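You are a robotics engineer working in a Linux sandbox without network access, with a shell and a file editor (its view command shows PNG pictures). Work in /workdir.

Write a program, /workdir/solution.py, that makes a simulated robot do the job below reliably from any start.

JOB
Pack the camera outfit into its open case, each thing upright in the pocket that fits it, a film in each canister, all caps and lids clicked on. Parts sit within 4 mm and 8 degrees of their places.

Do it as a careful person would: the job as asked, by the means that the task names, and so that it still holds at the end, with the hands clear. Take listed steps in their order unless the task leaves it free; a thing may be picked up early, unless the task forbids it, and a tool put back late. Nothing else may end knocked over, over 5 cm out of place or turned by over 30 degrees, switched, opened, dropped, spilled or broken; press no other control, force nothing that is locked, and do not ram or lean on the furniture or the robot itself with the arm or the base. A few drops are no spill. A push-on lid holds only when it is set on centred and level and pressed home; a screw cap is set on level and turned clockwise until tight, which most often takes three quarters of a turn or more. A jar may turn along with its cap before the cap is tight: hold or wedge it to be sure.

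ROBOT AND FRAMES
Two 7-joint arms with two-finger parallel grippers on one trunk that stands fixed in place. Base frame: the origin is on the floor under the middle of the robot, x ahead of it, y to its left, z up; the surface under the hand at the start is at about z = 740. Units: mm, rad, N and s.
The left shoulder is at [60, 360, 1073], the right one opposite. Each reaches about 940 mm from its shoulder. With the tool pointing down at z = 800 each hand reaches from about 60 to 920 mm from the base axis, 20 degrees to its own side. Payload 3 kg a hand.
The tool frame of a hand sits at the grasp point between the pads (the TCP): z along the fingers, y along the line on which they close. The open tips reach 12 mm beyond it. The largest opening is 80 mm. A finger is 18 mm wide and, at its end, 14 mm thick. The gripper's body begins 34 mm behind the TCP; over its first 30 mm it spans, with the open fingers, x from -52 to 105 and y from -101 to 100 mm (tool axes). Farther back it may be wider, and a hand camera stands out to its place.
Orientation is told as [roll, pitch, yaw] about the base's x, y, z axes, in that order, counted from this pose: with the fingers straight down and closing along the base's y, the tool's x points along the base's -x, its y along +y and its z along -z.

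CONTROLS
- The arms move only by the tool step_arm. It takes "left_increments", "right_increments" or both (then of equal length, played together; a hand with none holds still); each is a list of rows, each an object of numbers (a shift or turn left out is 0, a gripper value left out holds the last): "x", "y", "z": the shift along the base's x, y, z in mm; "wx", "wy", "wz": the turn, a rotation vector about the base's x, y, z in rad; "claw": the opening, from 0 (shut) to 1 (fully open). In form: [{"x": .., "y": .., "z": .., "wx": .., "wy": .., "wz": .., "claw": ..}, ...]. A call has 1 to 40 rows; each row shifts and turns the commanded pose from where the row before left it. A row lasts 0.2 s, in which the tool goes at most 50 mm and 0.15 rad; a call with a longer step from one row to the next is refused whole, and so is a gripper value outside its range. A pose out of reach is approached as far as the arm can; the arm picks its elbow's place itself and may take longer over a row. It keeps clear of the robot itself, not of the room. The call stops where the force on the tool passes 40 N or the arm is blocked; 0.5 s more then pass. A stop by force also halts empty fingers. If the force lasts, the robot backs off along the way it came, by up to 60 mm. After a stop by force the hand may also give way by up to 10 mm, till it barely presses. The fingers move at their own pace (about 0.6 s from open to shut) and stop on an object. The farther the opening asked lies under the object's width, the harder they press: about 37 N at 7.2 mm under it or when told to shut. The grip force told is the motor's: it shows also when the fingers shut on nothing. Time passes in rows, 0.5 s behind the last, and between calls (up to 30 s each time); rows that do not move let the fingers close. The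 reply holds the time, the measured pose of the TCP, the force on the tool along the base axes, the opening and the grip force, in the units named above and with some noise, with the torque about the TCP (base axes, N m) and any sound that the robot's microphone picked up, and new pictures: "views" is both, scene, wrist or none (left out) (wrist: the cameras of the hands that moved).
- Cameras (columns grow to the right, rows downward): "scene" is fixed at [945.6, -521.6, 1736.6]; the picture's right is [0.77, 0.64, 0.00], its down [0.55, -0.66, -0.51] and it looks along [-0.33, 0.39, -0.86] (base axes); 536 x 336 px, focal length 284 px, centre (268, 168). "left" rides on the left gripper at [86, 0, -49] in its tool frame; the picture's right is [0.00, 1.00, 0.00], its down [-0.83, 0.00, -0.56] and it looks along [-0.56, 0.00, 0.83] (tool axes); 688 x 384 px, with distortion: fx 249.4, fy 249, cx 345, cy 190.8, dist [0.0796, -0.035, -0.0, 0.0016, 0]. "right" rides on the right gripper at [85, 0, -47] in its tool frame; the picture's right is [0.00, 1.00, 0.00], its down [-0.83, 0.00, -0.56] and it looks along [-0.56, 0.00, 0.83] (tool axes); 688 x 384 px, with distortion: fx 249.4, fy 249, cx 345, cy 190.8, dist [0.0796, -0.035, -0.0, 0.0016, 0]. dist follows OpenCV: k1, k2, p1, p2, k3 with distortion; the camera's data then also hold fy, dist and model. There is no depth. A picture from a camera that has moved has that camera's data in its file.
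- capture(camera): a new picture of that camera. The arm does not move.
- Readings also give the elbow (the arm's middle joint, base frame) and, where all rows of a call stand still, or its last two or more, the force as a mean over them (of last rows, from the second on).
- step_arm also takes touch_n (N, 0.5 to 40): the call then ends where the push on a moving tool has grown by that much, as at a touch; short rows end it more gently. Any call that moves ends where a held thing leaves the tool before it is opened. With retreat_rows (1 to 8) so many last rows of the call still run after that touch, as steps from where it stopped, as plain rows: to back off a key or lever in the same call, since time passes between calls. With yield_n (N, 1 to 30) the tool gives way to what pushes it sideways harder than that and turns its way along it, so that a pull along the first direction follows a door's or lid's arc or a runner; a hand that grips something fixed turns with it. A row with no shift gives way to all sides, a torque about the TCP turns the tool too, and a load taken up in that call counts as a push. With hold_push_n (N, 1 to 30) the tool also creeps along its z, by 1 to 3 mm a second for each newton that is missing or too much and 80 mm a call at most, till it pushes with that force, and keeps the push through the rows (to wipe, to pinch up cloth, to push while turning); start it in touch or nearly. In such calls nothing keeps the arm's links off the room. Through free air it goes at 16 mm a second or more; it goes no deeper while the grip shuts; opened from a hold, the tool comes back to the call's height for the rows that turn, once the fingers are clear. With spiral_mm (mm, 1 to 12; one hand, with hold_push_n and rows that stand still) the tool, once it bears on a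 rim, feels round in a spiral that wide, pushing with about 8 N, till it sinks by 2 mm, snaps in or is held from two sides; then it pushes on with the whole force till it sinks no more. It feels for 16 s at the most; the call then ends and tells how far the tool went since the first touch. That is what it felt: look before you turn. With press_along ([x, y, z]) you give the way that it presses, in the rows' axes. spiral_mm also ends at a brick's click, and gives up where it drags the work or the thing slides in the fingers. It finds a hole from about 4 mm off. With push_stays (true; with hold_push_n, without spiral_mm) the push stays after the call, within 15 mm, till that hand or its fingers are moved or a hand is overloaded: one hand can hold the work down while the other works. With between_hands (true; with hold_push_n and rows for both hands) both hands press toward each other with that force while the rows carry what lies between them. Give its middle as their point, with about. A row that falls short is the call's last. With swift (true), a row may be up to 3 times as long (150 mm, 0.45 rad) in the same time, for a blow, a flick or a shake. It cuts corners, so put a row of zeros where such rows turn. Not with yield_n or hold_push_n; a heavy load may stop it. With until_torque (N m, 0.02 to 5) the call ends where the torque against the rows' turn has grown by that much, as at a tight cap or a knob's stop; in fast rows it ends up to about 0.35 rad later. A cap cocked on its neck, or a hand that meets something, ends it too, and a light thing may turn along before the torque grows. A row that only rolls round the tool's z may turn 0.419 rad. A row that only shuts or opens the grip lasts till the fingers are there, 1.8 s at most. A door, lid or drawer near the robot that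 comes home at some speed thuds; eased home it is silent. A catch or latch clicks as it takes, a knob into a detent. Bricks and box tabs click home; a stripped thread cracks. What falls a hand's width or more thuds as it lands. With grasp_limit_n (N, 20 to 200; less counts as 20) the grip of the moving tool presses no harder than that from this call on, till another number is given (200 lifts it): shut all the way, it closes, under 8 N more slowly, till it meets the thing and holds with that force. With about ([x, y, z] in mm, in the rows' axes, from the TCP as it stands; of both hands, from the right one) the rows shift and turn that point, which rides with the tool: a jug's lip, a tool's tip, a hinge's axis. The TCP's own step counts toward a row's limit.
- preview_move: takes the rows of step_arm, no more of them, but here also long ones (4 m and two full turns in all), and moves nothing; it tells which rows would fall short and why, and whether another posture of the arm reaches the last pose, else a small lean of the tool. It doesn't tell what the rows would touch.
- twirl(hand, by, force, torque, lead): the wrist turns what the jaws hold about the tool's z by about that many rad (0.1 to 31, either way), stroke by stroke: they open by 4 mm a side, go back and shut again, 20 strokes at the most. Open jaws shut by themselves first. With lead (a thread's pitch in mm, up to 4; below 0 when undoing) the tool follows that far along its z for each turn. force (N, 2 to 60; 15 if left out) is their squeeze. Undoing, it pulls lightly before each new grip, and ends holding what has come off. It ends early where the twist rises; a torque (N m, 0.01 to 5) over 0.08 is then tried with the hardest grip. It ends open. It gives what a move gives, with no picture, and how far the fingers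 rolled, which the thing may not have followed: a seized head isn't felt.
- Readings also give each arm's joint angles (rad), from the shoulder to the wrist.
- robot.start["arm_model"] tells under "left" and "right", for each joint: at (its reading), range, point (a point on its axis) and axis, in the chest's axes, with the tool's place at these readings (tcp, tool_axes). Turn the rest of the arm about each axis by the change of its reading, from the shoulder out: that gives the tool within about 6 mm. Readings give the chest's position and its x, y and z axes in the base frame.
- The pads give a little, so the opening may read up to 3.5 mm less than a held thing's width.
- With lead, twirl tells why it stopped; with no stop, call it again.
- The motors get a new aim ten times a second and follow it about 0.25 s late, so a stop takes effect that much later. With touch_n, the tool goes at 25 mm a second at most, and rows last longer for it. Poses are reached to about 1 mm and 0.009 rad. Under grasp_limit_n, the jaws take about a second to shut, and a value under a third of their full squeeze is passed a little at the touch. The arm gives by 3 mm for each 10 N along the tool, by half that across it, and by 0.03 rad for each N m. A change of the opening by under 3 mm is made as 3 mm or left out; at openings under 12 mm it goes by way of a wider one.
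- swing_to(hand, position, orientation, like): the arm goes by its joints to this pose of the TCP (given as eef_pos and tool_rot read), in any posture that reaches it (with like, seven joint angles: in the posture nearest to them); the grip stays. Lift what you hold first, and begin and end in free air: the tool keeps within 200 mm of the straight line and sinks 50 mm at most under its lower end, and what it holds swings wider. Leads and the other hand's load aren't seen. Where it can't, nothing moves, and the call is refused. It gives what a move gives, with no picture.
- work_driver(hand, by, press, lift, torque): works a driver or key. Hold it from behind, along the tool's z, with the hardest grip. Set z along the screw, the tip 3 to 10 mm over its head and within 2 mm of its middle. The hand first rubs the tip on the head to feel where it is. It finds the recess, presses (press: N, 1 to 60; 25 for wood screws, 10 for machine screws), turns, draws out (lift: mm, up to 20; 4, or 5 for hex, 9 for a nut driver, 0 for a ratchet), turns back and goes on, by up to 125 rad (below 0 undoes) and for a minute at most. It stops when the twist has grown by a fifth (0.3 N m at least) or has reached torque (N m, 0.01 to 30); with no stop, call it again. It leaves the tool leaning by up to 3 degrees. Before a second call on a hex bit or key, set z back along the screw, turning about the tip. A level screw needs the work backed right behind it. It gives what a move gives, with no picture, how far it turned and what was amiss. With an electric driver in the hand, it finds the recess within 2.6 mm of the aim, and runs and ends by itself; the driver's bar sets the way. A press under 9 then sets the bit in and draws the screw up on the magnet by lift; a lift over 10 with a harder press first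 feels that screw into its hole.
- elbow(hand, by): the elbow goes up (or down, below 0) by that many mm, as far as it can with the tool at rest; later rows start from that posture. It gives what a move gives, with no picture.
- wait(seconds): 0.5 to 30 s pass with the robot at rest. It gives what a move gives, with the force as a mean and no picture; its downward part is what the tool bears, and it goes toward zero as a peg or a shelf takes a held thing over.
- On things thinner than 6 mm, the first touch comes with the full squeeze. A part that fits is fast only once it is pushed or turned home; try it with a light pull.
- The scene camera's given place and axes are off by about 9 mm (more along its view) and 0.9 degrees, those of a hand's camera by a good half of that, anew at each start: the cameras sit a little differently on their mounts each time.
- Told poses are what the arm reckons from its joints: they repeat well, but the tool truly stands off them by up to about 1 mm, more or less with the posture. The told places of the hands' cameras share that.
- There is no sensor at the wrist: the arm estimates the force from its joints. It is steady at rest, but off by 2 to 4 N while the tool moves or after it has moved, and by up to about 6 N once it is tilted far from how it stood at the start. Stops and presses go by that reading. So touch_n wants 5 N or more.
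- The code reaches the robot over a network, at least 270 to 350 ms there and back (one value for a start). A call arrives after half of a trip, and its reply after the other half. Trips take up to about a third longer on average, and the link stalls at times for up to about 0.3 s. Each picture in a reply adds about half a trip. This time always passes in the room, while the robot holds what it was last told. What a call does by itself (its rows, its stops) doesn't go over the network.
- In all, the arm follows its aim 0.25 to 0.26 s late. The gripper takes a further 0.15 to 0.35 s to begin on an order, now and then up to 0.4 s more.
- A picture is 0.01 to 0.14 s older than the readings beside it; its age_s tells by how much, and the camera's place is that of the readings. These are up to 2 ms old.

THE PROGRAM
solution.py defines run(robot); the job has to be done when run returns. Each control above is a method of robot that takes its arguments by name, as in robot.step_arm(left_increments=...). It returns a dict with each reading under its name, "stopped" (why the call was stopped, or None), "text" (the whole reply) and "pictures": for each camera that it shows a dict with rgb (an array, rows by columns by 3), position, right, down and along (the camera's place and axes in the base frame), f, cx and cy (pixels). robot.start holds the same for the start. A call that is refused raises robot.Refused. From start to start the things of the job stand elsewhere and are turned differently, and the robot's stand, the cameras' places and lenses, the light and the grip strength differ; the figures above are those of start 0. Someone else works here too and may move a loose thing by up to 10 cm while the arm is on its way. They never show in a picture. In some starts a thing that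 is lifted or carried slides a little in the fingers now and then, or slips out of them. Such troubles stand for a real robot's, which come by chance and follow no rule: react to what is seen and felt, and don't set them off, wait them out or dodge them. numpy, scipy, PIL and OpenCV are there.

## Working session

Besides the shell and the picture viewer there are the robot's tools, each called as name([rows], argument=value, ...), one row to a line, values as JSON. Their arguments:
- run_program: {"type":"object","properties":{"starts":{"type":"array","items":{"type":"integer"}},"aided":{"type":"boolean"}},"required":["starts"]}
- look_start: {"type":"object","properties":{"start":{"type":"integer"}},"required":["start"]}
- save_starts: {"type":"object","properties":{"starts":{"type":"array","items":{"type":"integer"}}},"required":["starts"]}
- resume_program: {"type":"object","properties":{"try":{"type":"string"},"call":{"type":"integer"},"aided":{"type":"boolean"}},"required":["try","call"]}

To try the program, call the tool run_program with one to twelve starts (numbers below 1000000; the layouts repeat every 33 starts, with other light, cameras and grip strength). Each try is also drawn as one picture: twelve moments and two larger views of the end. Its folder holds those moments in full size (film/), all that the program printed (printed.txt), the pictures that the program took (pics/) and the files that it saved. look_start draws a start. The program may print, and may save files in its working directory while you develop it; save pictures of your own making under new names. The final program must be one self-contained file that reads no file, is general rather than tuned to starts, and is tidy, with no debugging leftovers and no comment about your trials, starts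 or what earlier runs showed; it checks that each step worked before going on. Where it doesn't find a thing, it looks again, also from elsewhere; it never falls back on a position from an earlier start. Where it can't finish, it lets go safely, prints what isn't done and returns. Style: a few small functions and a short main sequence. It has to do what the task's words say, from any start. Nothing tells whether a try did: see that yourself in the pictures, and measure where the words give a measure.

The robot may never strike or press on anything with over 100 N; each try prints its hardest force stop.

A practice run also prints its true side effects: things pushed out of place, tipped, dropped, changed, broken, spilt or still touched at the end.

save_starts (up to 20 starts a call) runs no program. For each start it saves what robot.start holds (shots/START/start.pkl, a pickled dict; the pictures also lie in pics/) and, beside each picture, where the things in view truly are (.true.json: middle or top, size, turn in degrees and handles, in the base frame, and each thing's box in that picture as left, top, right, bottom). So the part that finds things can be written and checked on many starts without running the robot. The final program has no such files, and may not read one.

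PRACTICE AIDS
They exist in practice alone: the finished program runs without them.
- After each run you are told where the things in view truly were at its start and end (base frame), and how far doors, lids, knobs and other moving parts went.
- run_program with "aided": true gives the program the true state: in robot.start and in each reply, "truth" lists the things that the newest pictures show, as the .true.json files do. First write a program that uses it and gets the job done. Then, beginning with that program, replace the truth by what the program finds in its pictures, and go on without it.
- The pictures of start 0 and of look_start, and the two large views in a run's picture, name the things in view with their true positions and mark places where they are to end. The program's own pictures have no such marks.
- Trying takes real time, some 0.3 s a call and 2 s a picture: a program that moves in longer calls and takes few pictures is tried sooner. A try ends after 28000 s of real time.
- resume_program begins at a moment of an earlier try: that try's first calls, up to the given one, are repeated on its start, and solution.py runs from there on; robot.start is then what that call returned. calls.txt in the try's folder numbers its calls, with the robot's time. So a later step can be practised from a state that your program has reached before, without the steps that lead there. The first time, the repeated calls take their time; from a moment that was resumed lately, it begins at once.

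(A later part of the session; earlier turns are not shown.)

View /workdir/view/m_scene_0.png

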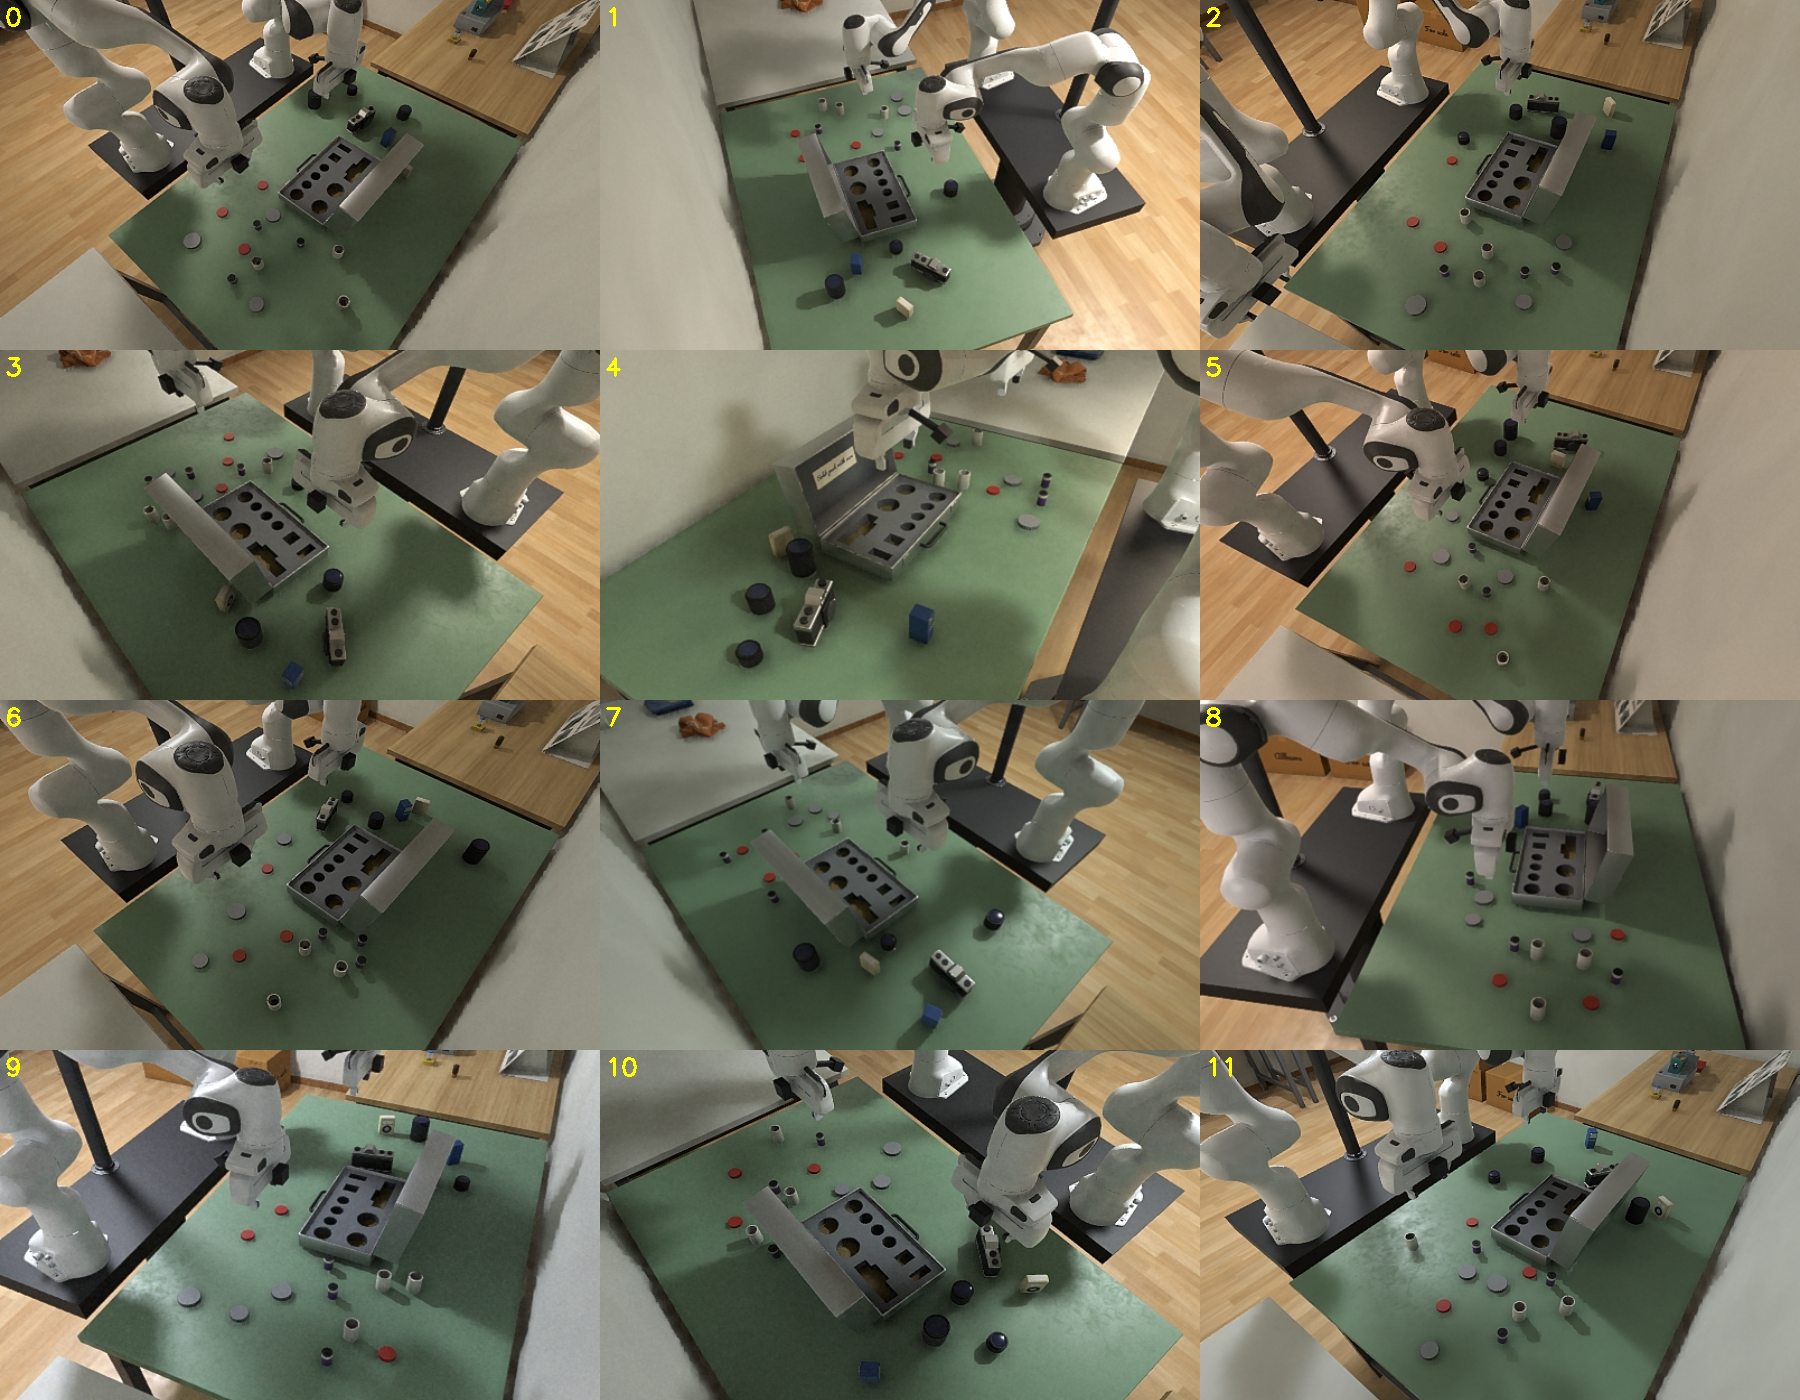

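View /workdir/view/m_left_0.png

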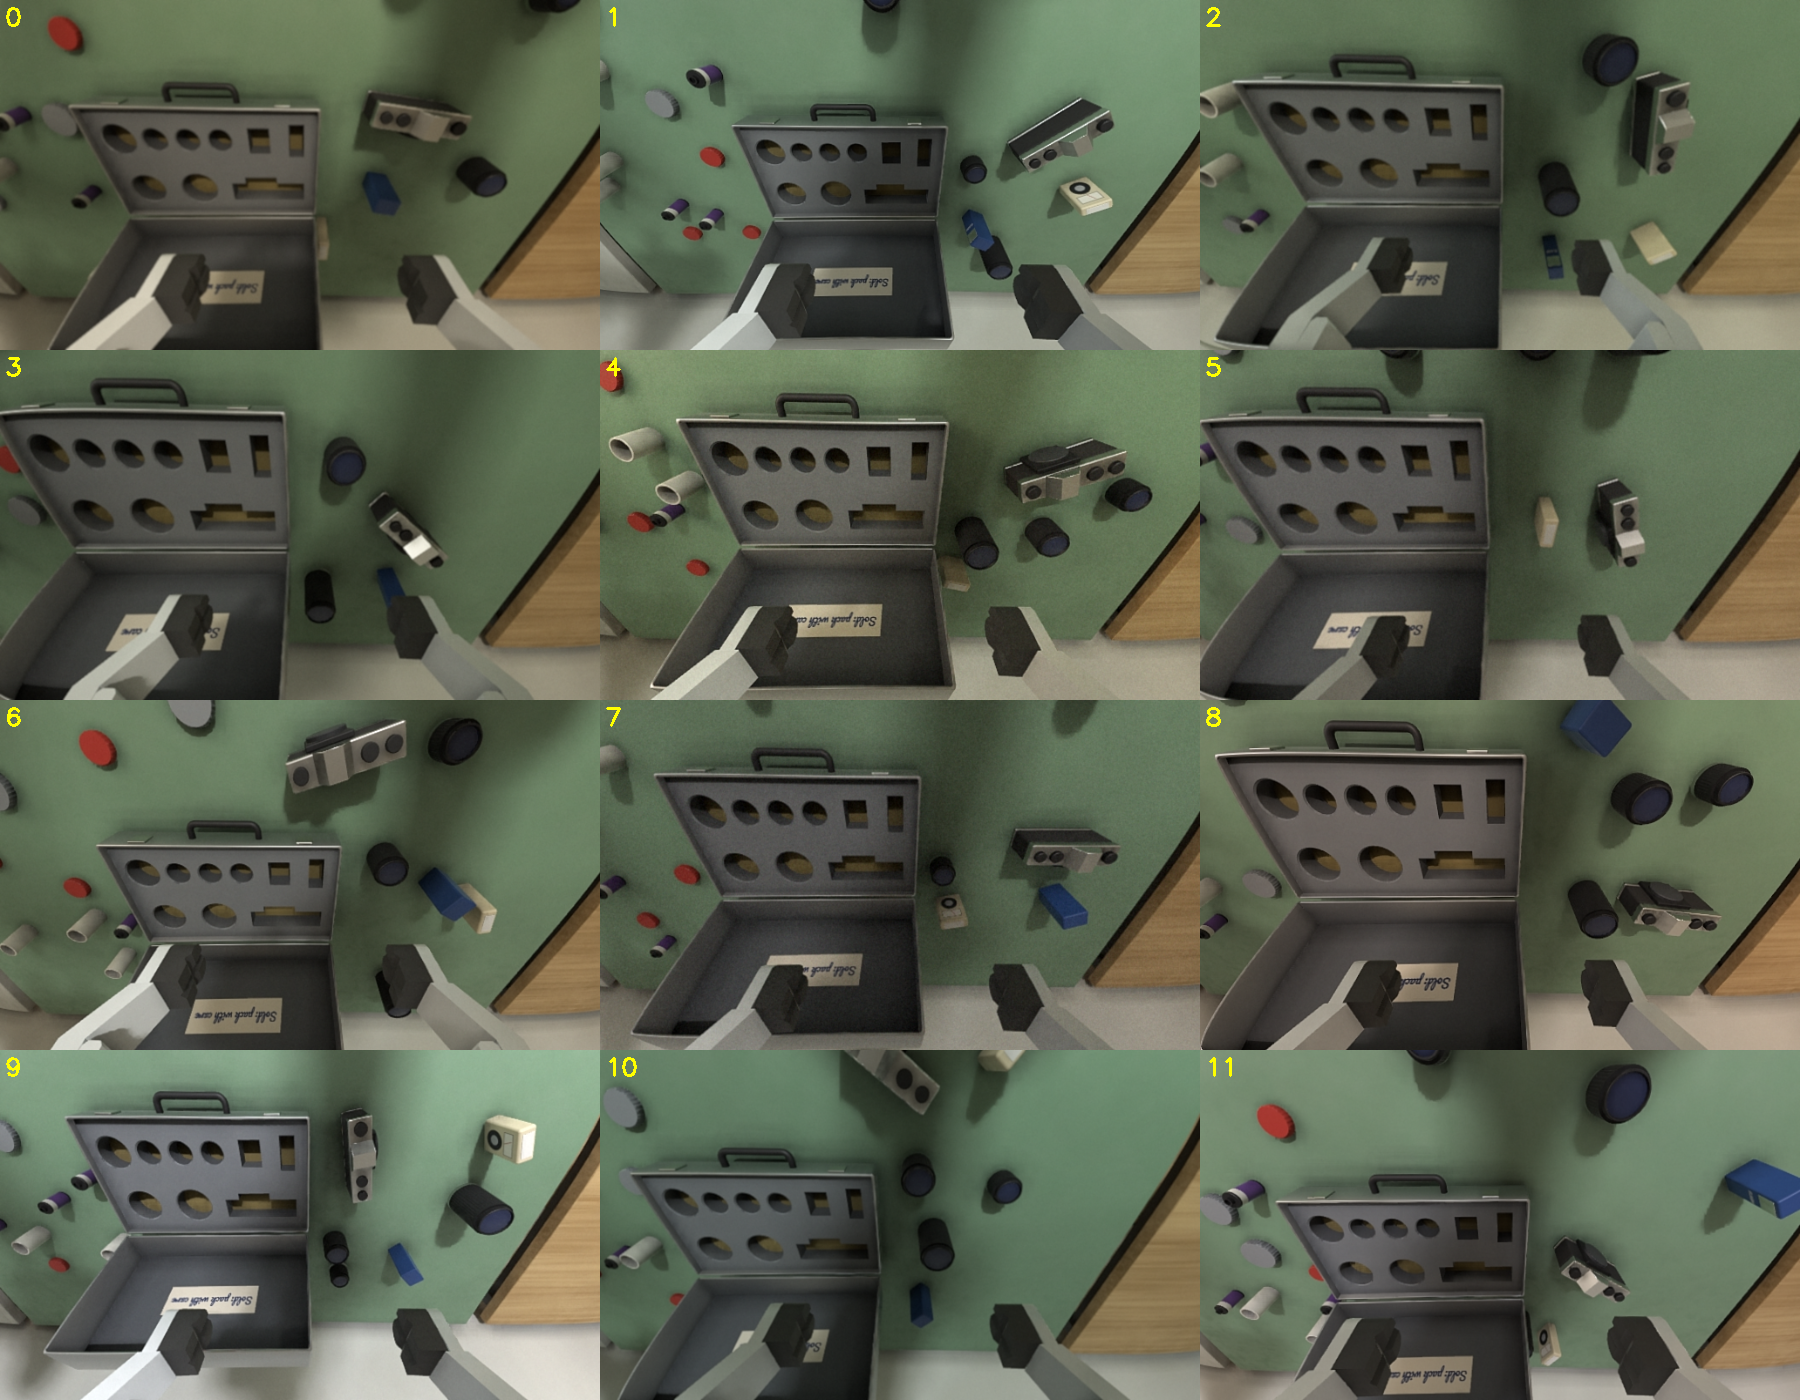

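View /workdir/view/m_right_0.png

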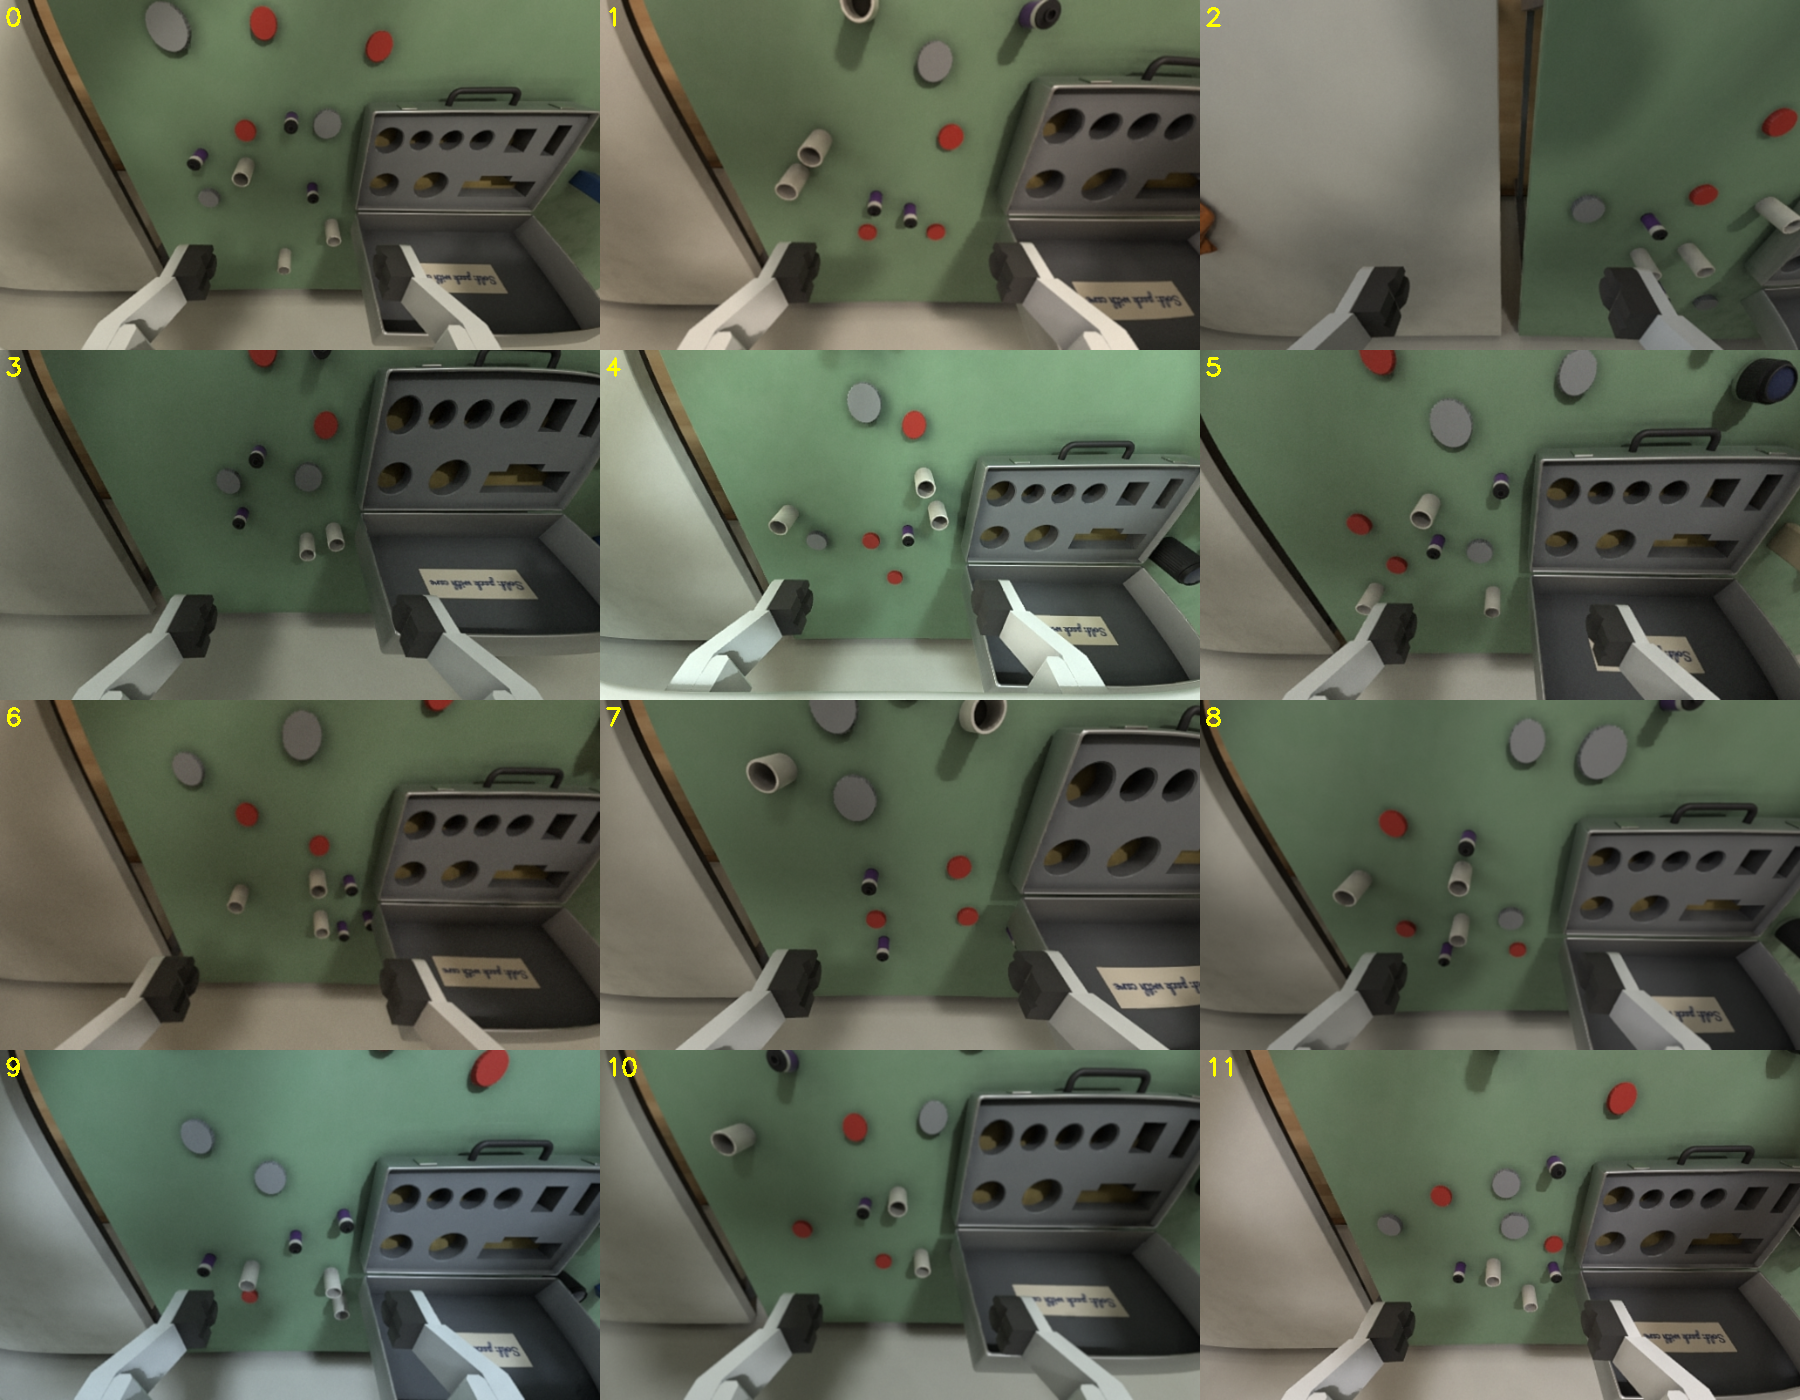

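```bash
cd /workdir; cat > reach.py <<'E'
import pickle, json, numpy as np
rows=[]
for s in range(33):
    th={}
    for c in ['scene','left','right']:
        for t in json.load(open(f'shots/{s}/pics/000_{c}.true.json'))['things']:
            th[(t['name'],tuple(t['centre']))]=t
    for t in th.values():
        c=np.array(t['centre'])
        dl=np.hypot(c[0]-60,c[1]-360); dr=np.hypot(c[0]-60,c[1]+360)
        big=t['name'] in('film camera','light meter','flash unit','short lens','medium lens','long lens')
        d=dl if big else dr
        rows.append((d,s,t['name'],c,min(dl,dr)))
rows.sort(key=lambda r:-r[0])
for r in rows[:70]: print(r[0].round(),r[1],r[2],r[3],r[4].round())
print(sum(r[0]>790 for r in rows),len(rows))
E
python3 reach.py
python3 - <<'E'
import pickle,cv2,numpy as np
d=pickle.load(open('/workdir/shots/8/start.pkl','rb'))
im=d['pictures']['left']['rgb'][:,:,::-1]
cv2.imwrite('/workdir/view/a.png',cv2.resize(im,None,fx=2.5,fy=2.5,interpolation=cv2.INTER_CUBIC))
E
```

```text
898.0 29 film canister [ 956. -308.  766.] 898.0
894.0 17 short lens [934. 170. 762.] 894.0
894.0 14 flash unit [943. 220. 781.] 894.0
893.0 15 film canister [ 952. -311.  766.] 893.0
892.0 20 film canister [895. -46. 766.] 892.0
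892.0 24 film canister [ 951. -397.  766.] 892.0
889.0 31 film roll [891. -43. 763.] 889.0
889.0 0 film canister [ 949. -346.  766.] 889.0
884.0 15 light meter [892.  60. 776.] 884.0
884.0 29 film roll [ 933. -219.  763.] 884.0
884.0 16 film canister [ 919. -151.  766.] 884.0
880.0 1 long lens [934. 460. 784.] 880.0
879.0 15 film roll [ 907. -126.  763.] 879.0
877.0 32 long lens [931. 255. 784.] 877.0
877.0 25 small lens cap [ 936. -327.  746.] 877.0
876.0 2 medium lens cap [ 897. -102.  746.] 876.0
875.0 7 film roll [877. -48. 763.] 875.0
871.0 11 light meter [931. 376. 776.] 871.0
871.0 28 film canister [ 922. -238.  766.] 871.0
869.0 6 long lens [929. 367. 784.] 869.0
869.0 7 long lens [916. 211. 784.] 869.0
868.0 13 film roll [882. -80. 763.] 868.0
863.0 1 canister lid [ 895. -141.  745.] 863.0
861.0 30 long lens [916. 266. 784.] 861.0
858.0 2 film roll [ 903. -202.  763.] 858.0
857.0 22 film canister [ 904. -214.  766.] 857.0
855.0 21 light meter [874.  99. 776.] 855.0
855.0 7 film roll [ 913. -306.  763.] 855.0
850.0 2 flash unit [910. 374. 781.] 850.0
849.0 5 flash unit [896. 210. 781.] 849.0
849.0 9 film canister [ 875. -121.  766.] 849.0
845.0 24 film roll [ 888. -189.  763.] 845.0
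844.0 11 film canister [ 873. -134.  766.] 844.0
844.0 20 small lens cap [ 879. -158.  746.] 844.0
843.0 18 flash unit [896. 466. 781.] 843.0
842.0 10 film roll [850. -68. 763.] 842.0
842.0 31 flash unit [889. 506. 781.] 842.0
842.0 25 film roll [ 893. -239.  763.] 842.0
841.0 27 flash unit [882. 181. 781.] 841.0
839.0 9 short lens [899. 338. 762.] 839.0
839.0 3 light meter [857.  98. 776.] 839.0
838.0 15 film roll [ 878. -178.  763.] 838.0
837.0 27 film canister [ 873. -561.  766.] 837.0
837.0 18 film canister [ 897. -350.  766.] 837.0
833.0 12 long lens [885. 246. 784.] 833.0
833.0 23 canister lid [ 861. -133.  745.] 833.0
833.0 10 film canister [ 864. -144.  766.] 833.0
831.0 2 light meter [863. 574. 776.] 831.0
830.0 26 flash unit [886. 276. 781.] 830.0
829.0 6 film roll [ 872. -192.  763.] 829.0
827.0 5 film canister [ 863. -162.  766.] 827.0
825.0 21 medium lens cap [ 883. -413.  746.] 825.0
824.0 3 long lens [871. 215. 784.] 824.0
824.0 17 canister lid [ 881. -292.  745.] 824.0
823.0 31 film canister [ 857. -155.  766.] 823.0
822.0 19 long lens [882. 372. 784.] 822.0
821.0 23 film canister [823. -58. 766.] 821.0
820.0 28 canister lid [ 856. -558.  745.] 820.0
820.0 28 film roll [ 880. -360.  763.] 820.0
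817.0 11 long lens [875. 304. 784.] 817.0
816.0 8 canister lid [ 853. -168.  745.] 816.0
815.0 32 film canister [ 870. -447.  766.] 815.0
809.0 6 film roll [ 837. -135.  763.] 809.0
809.0 26 small lens cap [ 868. -329.  746.] 809.0
807.0 14 long lens [857. 234. 784.] 807.0
806.0 26 film canister [ 859. -253.  766.] 806.0
806.0 19 film canister [ 855. -228.  766.] 806.0
804.0 16 film roll [ 823. -105.  763.] 804.0
804.0 16 film camera [864. 333. 783.] 804.0
801.0 3 flash unit [861. 356. 781.] 801.0
86 528
```

View /workdir/view/a.png

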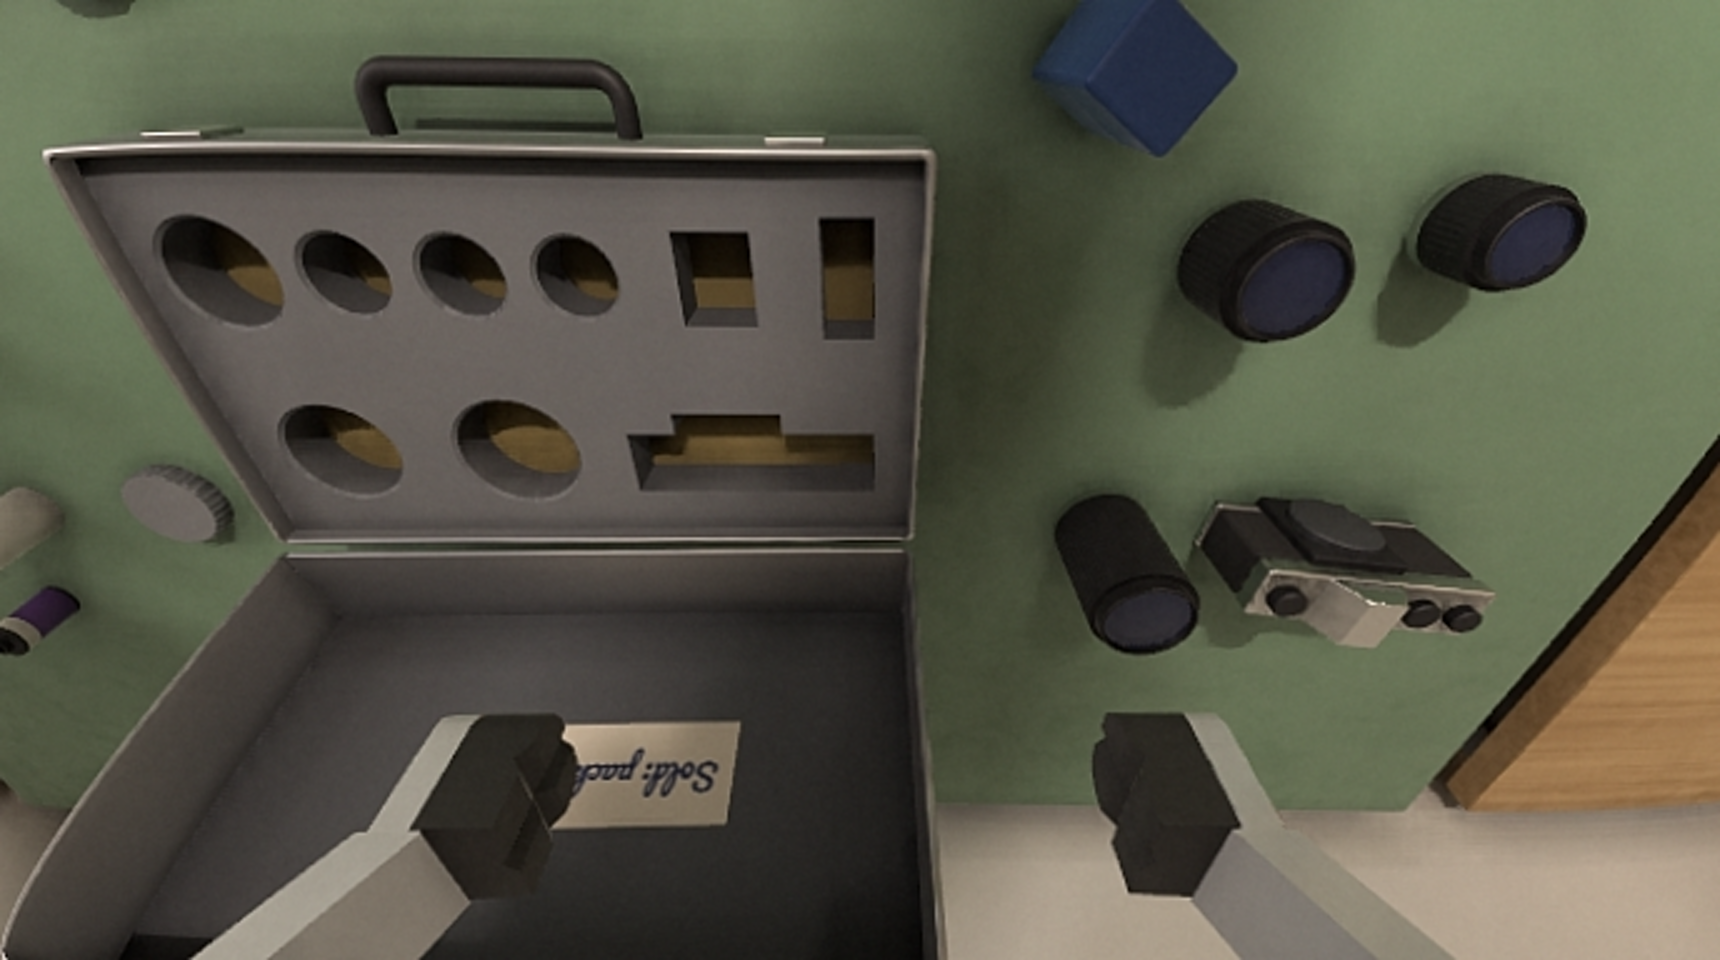

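```bash
cd /workdir; cat > geo.py <<'E'
import numpy as np, cv2, pickle, json
def camR(p): return np.array([p['right'],p['down'],p['along']],float).T
def project(p,X,R=None,t=None):
    R=camR(p) if R is None else R; t=np.array(p['position']) if t is None else t
    c=(np.asarray(X,float)-t)@R
    x=c[...,0]/c[...,2]; y=c[...,1]/c[...,2]
    if 'dist' in p:
        k1,k2,p1,p2,k3=p['dist']; r2=x*x+y*y; g=1+k1*r2+k2*r2*r2+k3*r2**3
        x,y=x*g+2*p1*x*y+p2*(r2+2*x*x), y*g+p1*(r2+2*y*y)+2*p2*x*y
    return np.stack([p['f']*x+p['cx'],p.get('fy',p['f'])*y+p['cy']],-1)
def rays(p,uv):
    K=np.array([[p['f'],0,p['cx']],[0,p.get('fy',p['f']),p['cy']],[0,0,1]])
    n=cv2.undistortPointsIter(np.asarray(uv,float).reshape(-1,1,2),K,np.array(p.get('dist',[0]*5),float),None,None,(3,50,1e-9)).reshape(-1,2)
    return np.c_[n,np.ones(len(n))]@camR(p).T
def onz(p,uv,z):
    d=rays(p,uv); t=np.array(p['position'])
    return t+d*((z-t[2])/d[:,2])[:,None]
def ortho(p,z,x0,x1,y0,y1,s=1.0):
    # picture rows: x decreasing (far side on top), cols: y decreasing
    xs=np.arange(x1,x0,-s); ys=np.arange(y1,y0,-s)
    X,Y=np.meshgrid(xs,ys,indexing='ij')
    P=np.stack([X,Y,np.full_like(X,z)],-1)
    uv=project(p,P).astype(np.float32)
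    return cv2.remap(p['rgb'],uv[...,0],uv[...,1],cv2.INTER_CUBIC)
def truth(s):
    th={}
    for c in ['scene','left','right']:
        for t in json.load(open(f'shots/{s}/pics/000_{c}.true.json'))['things']:
            th[(t['name'],tuple(t['centre']))]=t
    return list(th.values())
def start(s): return pickle.load(open(f'shots/{s}/start.pkl','rb'))
E
python3 - <<'E'
from geo import *
d=start(0)
L=d['pictures']['left'];R=d['pictures']['right']
ims=[]
for z in (760,770,780):
    a=ortho(L,z,500,850,-260,220,1);b=ortho(R,z,500,850,-260,220,1)
    ims.append(np.hstack([a,b,(a//2+b//2)]))
cv2.imwrite('view/a.png',np.vstack(ims)[:,:,::-1])
d=start(4);S=d['pictures']['scene']
cv2.imwrite('view/b.png',cv2.resize(S['rgb'],None,fx=3,fy=3,interpolation=cv2.INTER_CUBIC)[:,:,::-1])
E
```

```text
(no output)
```

View /workdir/view/a.png

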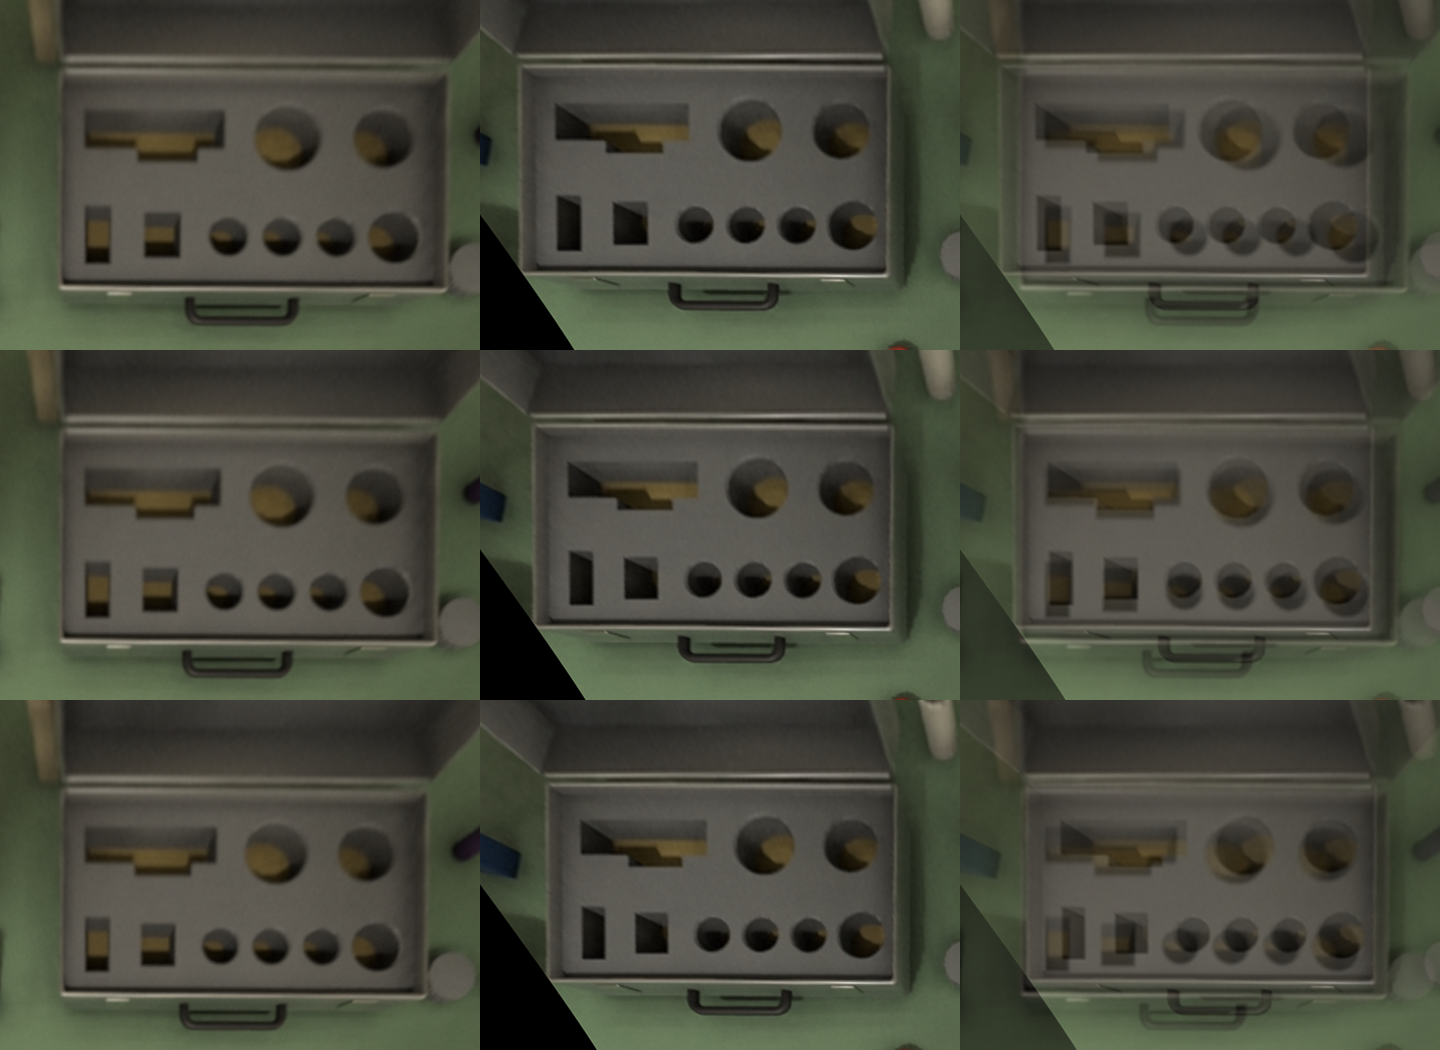

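View /workdir/view/b.png

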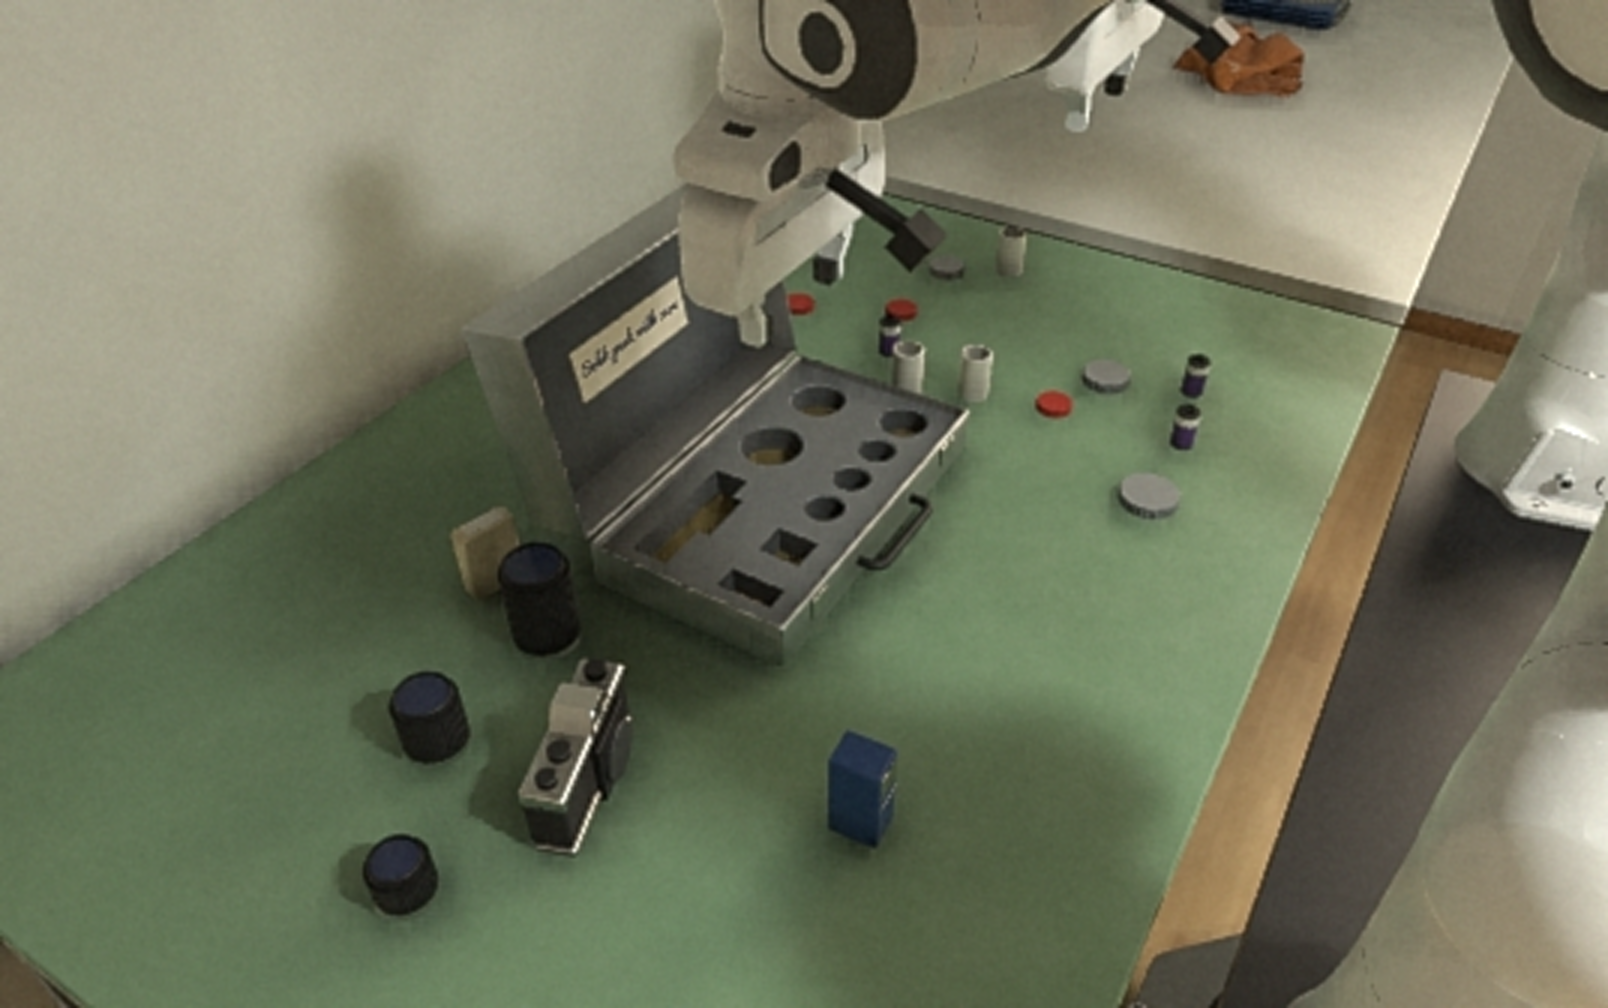

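```bash
cd /workdir; cat > exlib.py <<'E'
import numpy as np, pickle, time
from scipy.spatial.transform import Rotation as Rot
R0=np.diag([-1.,1,-1])
def rpy(r,p,y): return Rot.from_euler('xyz',[r,p,y]).as_matrix()@R0
class Ex:
    def __init__(s,robot):
        s.r=robot; s.last=robot.start; s.log=[]
    def pose(s,h): return np.array(s.last[h+'_eef_pos']), rpy(*s.last[h+'_tool_rot'])
    def rows(s,h,p,R,step=40,claw=None,pad=0):
        p0,R0_=s.pose(h)
        d=np.array(p,float)-p0; w=Rot.from_matrix(R@R0_.T).as_rotvec()
        n=int(max(1,np.ceil(np.linalg.norm(d)/step),np.ceil(np.linalg.norm(w)/0.14)))
        row=dict(zip(['x','y','z','wx','wy','wz'],map(float,np.r_[d,w]/n)))
        if claw is not None: row['claw']=claw
        return [row]*n+[{'x':0}]*pad
    def go(s,h,p,R,views=None,tag='',step=40,claw=None,pad=0,**k):
        a={h+'_increments':s.rows(h,p,R,step,claw,pad)}
        if views: a['views']=views
        s.last=s.r.step_arm(**a,**k)
        q,Q=s.pose(h)
        print(tag,h,'t',s.last['time_s'],'err',(q-p).round(1),np.degrees(Rot.from_matrix(Q@R.T).as_rotvec()).round(2),'F',s.last[h+'_wrist_force'],'w',s.last[h+'_width'],s.last['stopped'])
        s.keep(tag,h)
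        return s.last
    def keep(s,tag,h):
        d=dict(s.last); d['tag']=tag; d['hand']=h; s.log.append(d)
    def save(s): pickle.dump(s.log,open('log.pkl','wb'))
E
cat exlib.py > solution.py; cat >> solution.py <<'E'
def run(robot):
    e=Ex(robot)
    print([m for m in dir(robot) if not m.startswith('_')])
    e.go('right',[450,-420,1050],rpy(0,0,0))
    print(e.last['text'])
    V=[([620,-20,960],(0,0,0)),([620,-20,880],(0,0,0)),([620,-120,860],(0,0,0)),([620,80,860],(0,0,0)),([680,-20,860],(0,0,0)),
       ([630,-20,900],(0,0,1.2)),([630,-20,900],(0,0,0)),([630,-20,900],(0,0,-1.2)),([630,-20,900],(0,0.45,0)),([600,-20,900],(0,-0.5,0)),([620,-20,900],(0.45,0,0)),([620,-20,900],(-0.45,0,0)),([620,-20,1050],(0,0,0))]
    for p,r in V:
        e.go('left',p,rpy(*r),'both',tag='case',pad=2)
    print(e.last['text'])
    for p,r in [([600,300,1050],(0,0,0)),([574,295,900],(0,0,0)),([574,295,900],(0,0,1.4)),([574,295,900],(0,0,-1.4)),([574,295,900],(0,0.5,0)),([700,290,900],(0,0,0)),([700,300,900],(0,0,-1.4)),([679,447,860],(0,0,0)),([620,447,860],(0,-0.4,0)),([428,434,850],(0,0,0)),([428,434,900],(0,0,0)),([352,264,900],(0,0,0)),([600,330,950],(0,0,0)),([760,330,950],(0,0,-1.3)),([450,400,1050],(0,0,0))]:
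        e.go('left',p,rpy(*r),'wrist',tag='obj',pad=2)
    for p,r in V:
        e.go('right',p,rpy(*r),'wrist',tag='case',pad=2)
    for p,r in [([600,-320,1000],(0,0,0)),([592,-256,830],(0,0,0)),([583,-321,830],(0,0,0)),([679,-417,840],(0,0,0)),([620,-417,840],(0,-0.4,0)),([448,-359,830],(0,0,0)),([448,-359,780],(0,0,0)),([456,-496,790],(0,0,0)),([456,-496,900],(0,0,0)),([750,-350,950],(0,0,0.9)),([500,-350,1050],(0,0,0))]:
        e.go('right',p,rpy(*r),'wrist',tag='obj',pad=2)
    e.save()
E
```

```text
(no output)
```

run_program(starts=[0], aided=true)

```text
start 0: the program ran to its end; ended at 142 s after 53 calls; force stops 0; side effects: none; picture: runs/004_start0/film.png
truly, at the start (base frame, mm): film camera middle [574.0, 295.0, 783.0], turned 81.0 degrees; light meter middle [832.0, 178.0, 776.0], turned 89.0 degrees; flash unit middle [707.0, 277.0, 781.0], turned 169.0 degrees; short lens middle [428.0, 434.0, 762.0], turned 89.0 degrees; medium lens middle [679.0, 447.0, 770.0], turned -86.0 degrees; long lens middle [352.0, 264.0, 784.0], turned -75.0 degrees; film canister middle [949.0, -346.0, 766.0], turned 102.0 degrees; film roll middle [734.0, -278.0, 763.0], turned -74.0 degrees; film canister middle [843.0, -228.0, 766.0], turned 138.0 degrees; film roll middle [656.0, -502.0, 763.0], turned -86.0 degrees; film canister middle [679.0, -417.0, 766.0], turned -1.0 degrees; film roll middle [583.0, -321.0, 763.0], turned 85.0 degrees; small lens cap middle [760.0, -509.0, 746.0], turned 171.0 degrees; medium lens cap middle [592.0, -256.0, 746.0], turned -144.0 degrees; large lens cap middle [456.0, -496.0, 746.0], turned -157.0 degrees; canister lid middle [448.0, -359.0, 745.0], turned 87.0 degrees
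truly, at the end (base frame, mm): film camera middle [574.0, 295.0, 783.0], turned 81.0 degrees; light meter middle [832.0, 178.0, 776.0], turned 89.0 degrees; flash unit middle [707.0, 277.0, 781.0], turned 169.0 degrees; short lens middle [428.0, 434.0, 762.0], turned 89.0 degrees; medium lens middle [679.0, 447.0, 770.0], turned -86.0 degrees; long lens middle [352.0, 264.0, 784.0], turned -75.0 degrees; film canister middle [949.0, -346.0, 766.0], turned 102.0 degrees; film roll middle [734.0, -278.0, 763.0], turned -74.0 degrees; film canister middle [843.0, -228.0, 766.0], turned 138.0 degrees; film roll middle [656.0, -502.0, 763.0], turned -86.0 degrees; film canister middle [679.0, -417.0, 766.0], turned -1.0 degrees; film roll middle [583.0, -321.0, 763.0], turned 85.0 degrees; small lens cap middle [760.0, -509.0, 746.0], turned 171.0 degrees; medium lens cap middle [592.0, -256.0, 746.0], turned -144.0 degrees; large lens cap middle [456.0, -496.0, 746.0], turned -157.0 degrees; canister lid middle [448.0, -359.0, 745.0], turned 87.0 degrees
.29 -0.4 ] F [0.6, 0.0, 2.3] w 80.0 None
obj left t 72.0 err [0.1 0.2 0.3] [ 0.06 -0.11 -0.11] F [0.4, 1.7, 1.1] w 80.0 None
obj left t 74.8 err [-0.2 -0.1 -0.2] [ 0.11 -0.11  0.29] F [-1.4, -3.3, 0.8] w 80.0 None
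obj left t 78.1 err [-0.7  0.4 -0.2] [-0.16  0.14 -0.11] F [-0.2, 1.0, 2.1] w 80.0 None
obj left t 81.5 err [ 0.8 -0.1  0.1] [-0.23  0.11 -0.11] F [0.8, -0.5, 0.5] w 80.0 None
case right t 85.2 err [ 0.5 -0.6  0. ] [0. 0. 0.] F [-0.9, -1.5, -0.3] w 80.0 None
case right t 87.2 err [ 0.  -0.2 -0.6] [0. 0. 0.] F [-0.5, 0.1, 0.4] w 80.0 None
case right t 89.1 err [-0.1  0.   0.2] [0. 0. 0.] F [-0.5, -0.5, -0.6] w 80.0 None
case right t 91.7 err [-0.4 -0.2  0.3] [0. 0. 0.] F [-0.5, -0.4, 0.2] w 80.0 None
case right t 93.6 err [-0.2 -0.3 -0.2] [0. 0. 0.] F [-1.1, -0.6, 0.6] w 80.0 None
case right t 96.8 err [ 0.5 -0.1  0.7] [-0.21  0.08  0.06] F [0.0, 0.7, 0.4] w 80.0 None
case right t 99.9 err [-0.5  0.2 -0.4] [ 0.11 -0.11 -0.17] F [-1.1, 0.4, -0.4] w 80.0 None
case right t 103.0 err [ 0.8  0.2 -0.3] [-0.04 -0.2   0.23] F [-1.0, -1.9, 1.0] w 80.0 None
case right t 106.4 err [-0.5 -0.9 -0.2] [-0.21  0.   -0.3 ] F [-1.3, -1.8, 0.0] w 80.0 None
case right t 109.1 err [ 0.6  0.7 -0.8] [-0.25 -0.06  0.26] F [-0.9, 0.7, -0.6] w 80.0 None
case right t 111.4 err [-0.2  0.4  0.4] [ 0.   -0.   -0.29] F [-1.5, -0.1, 0.0] w 80.0 None
case right t 114.2 err [-0.1 -0.1  0.1] [0.06 0.   0.11] F [-1.1, -0.8, 0.8] w 80.0 None
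case right t 116.3 err [-0.7 -0.9  0. ] [-0.23  0.11 -0.11] F [-0.7, 0.2, -0.4] w 80.0 None
obj right t 119.3 err [0.6 0.6 0.2] [-0.11  0.11  0.  ] F [-2.3, 0.2, -0.3] w 80.0 None
obj right t 121.6 err [-0.3  0.3  0.2] [0.11 0.   0.  ] F [-0.4, 0.1, 0.8] w 80.0 None
obj right t 123.4 err [-0.3 -0.7  0.3] [0.11 0.   0.  ] F [0.1, -0.5, -0.1] w 80.0 None
obj right t 125.5 err [ 0.5  0.  -0.7] [ 0.11 -0.   -0.11] F [-0.4, -0.2, 0.6] w 80.0 None
obj right t 127.5 err [0.6 0.2 0.1] [-0.37  0.11  0.02] F [-0.9, 0.4, -0.6] w 80.0 None
obj right t 129.9 err [-0.2  0.4 -0.1] [ 0.11 -0.23 -0.23] F [-1.9, -0.1, 0.9] w 80.0 None
obj right t 131.6 err [0. 0. 0.] [0.11 0.   0.29] F [-0.9, -0.5, 1.3] w 80.0 None
obj right t 133.8 err [-0.1 -0.2  0.4] [0.11 0.   0.23] F [0.0, 0.3, 0.8] w 80.0 None
obj right t 135.9 err [-0.4  0.6 -0.2] [-0.29  0.17 -0.23] F [-1.9, -0.4, 0.4] w 80.0 None
obj right t 139.1 err [-0.5  0.   0.5] [-0.07  0.28 -0.17] F [0.6, 0.2, 0.4] w 80.0 None
obj right t 141.8 err [0.8 0.5 0.2] [-0.11 -0.17 -0.  ] F [-0.6, -0.2, -0.3] w 80.0 None
```

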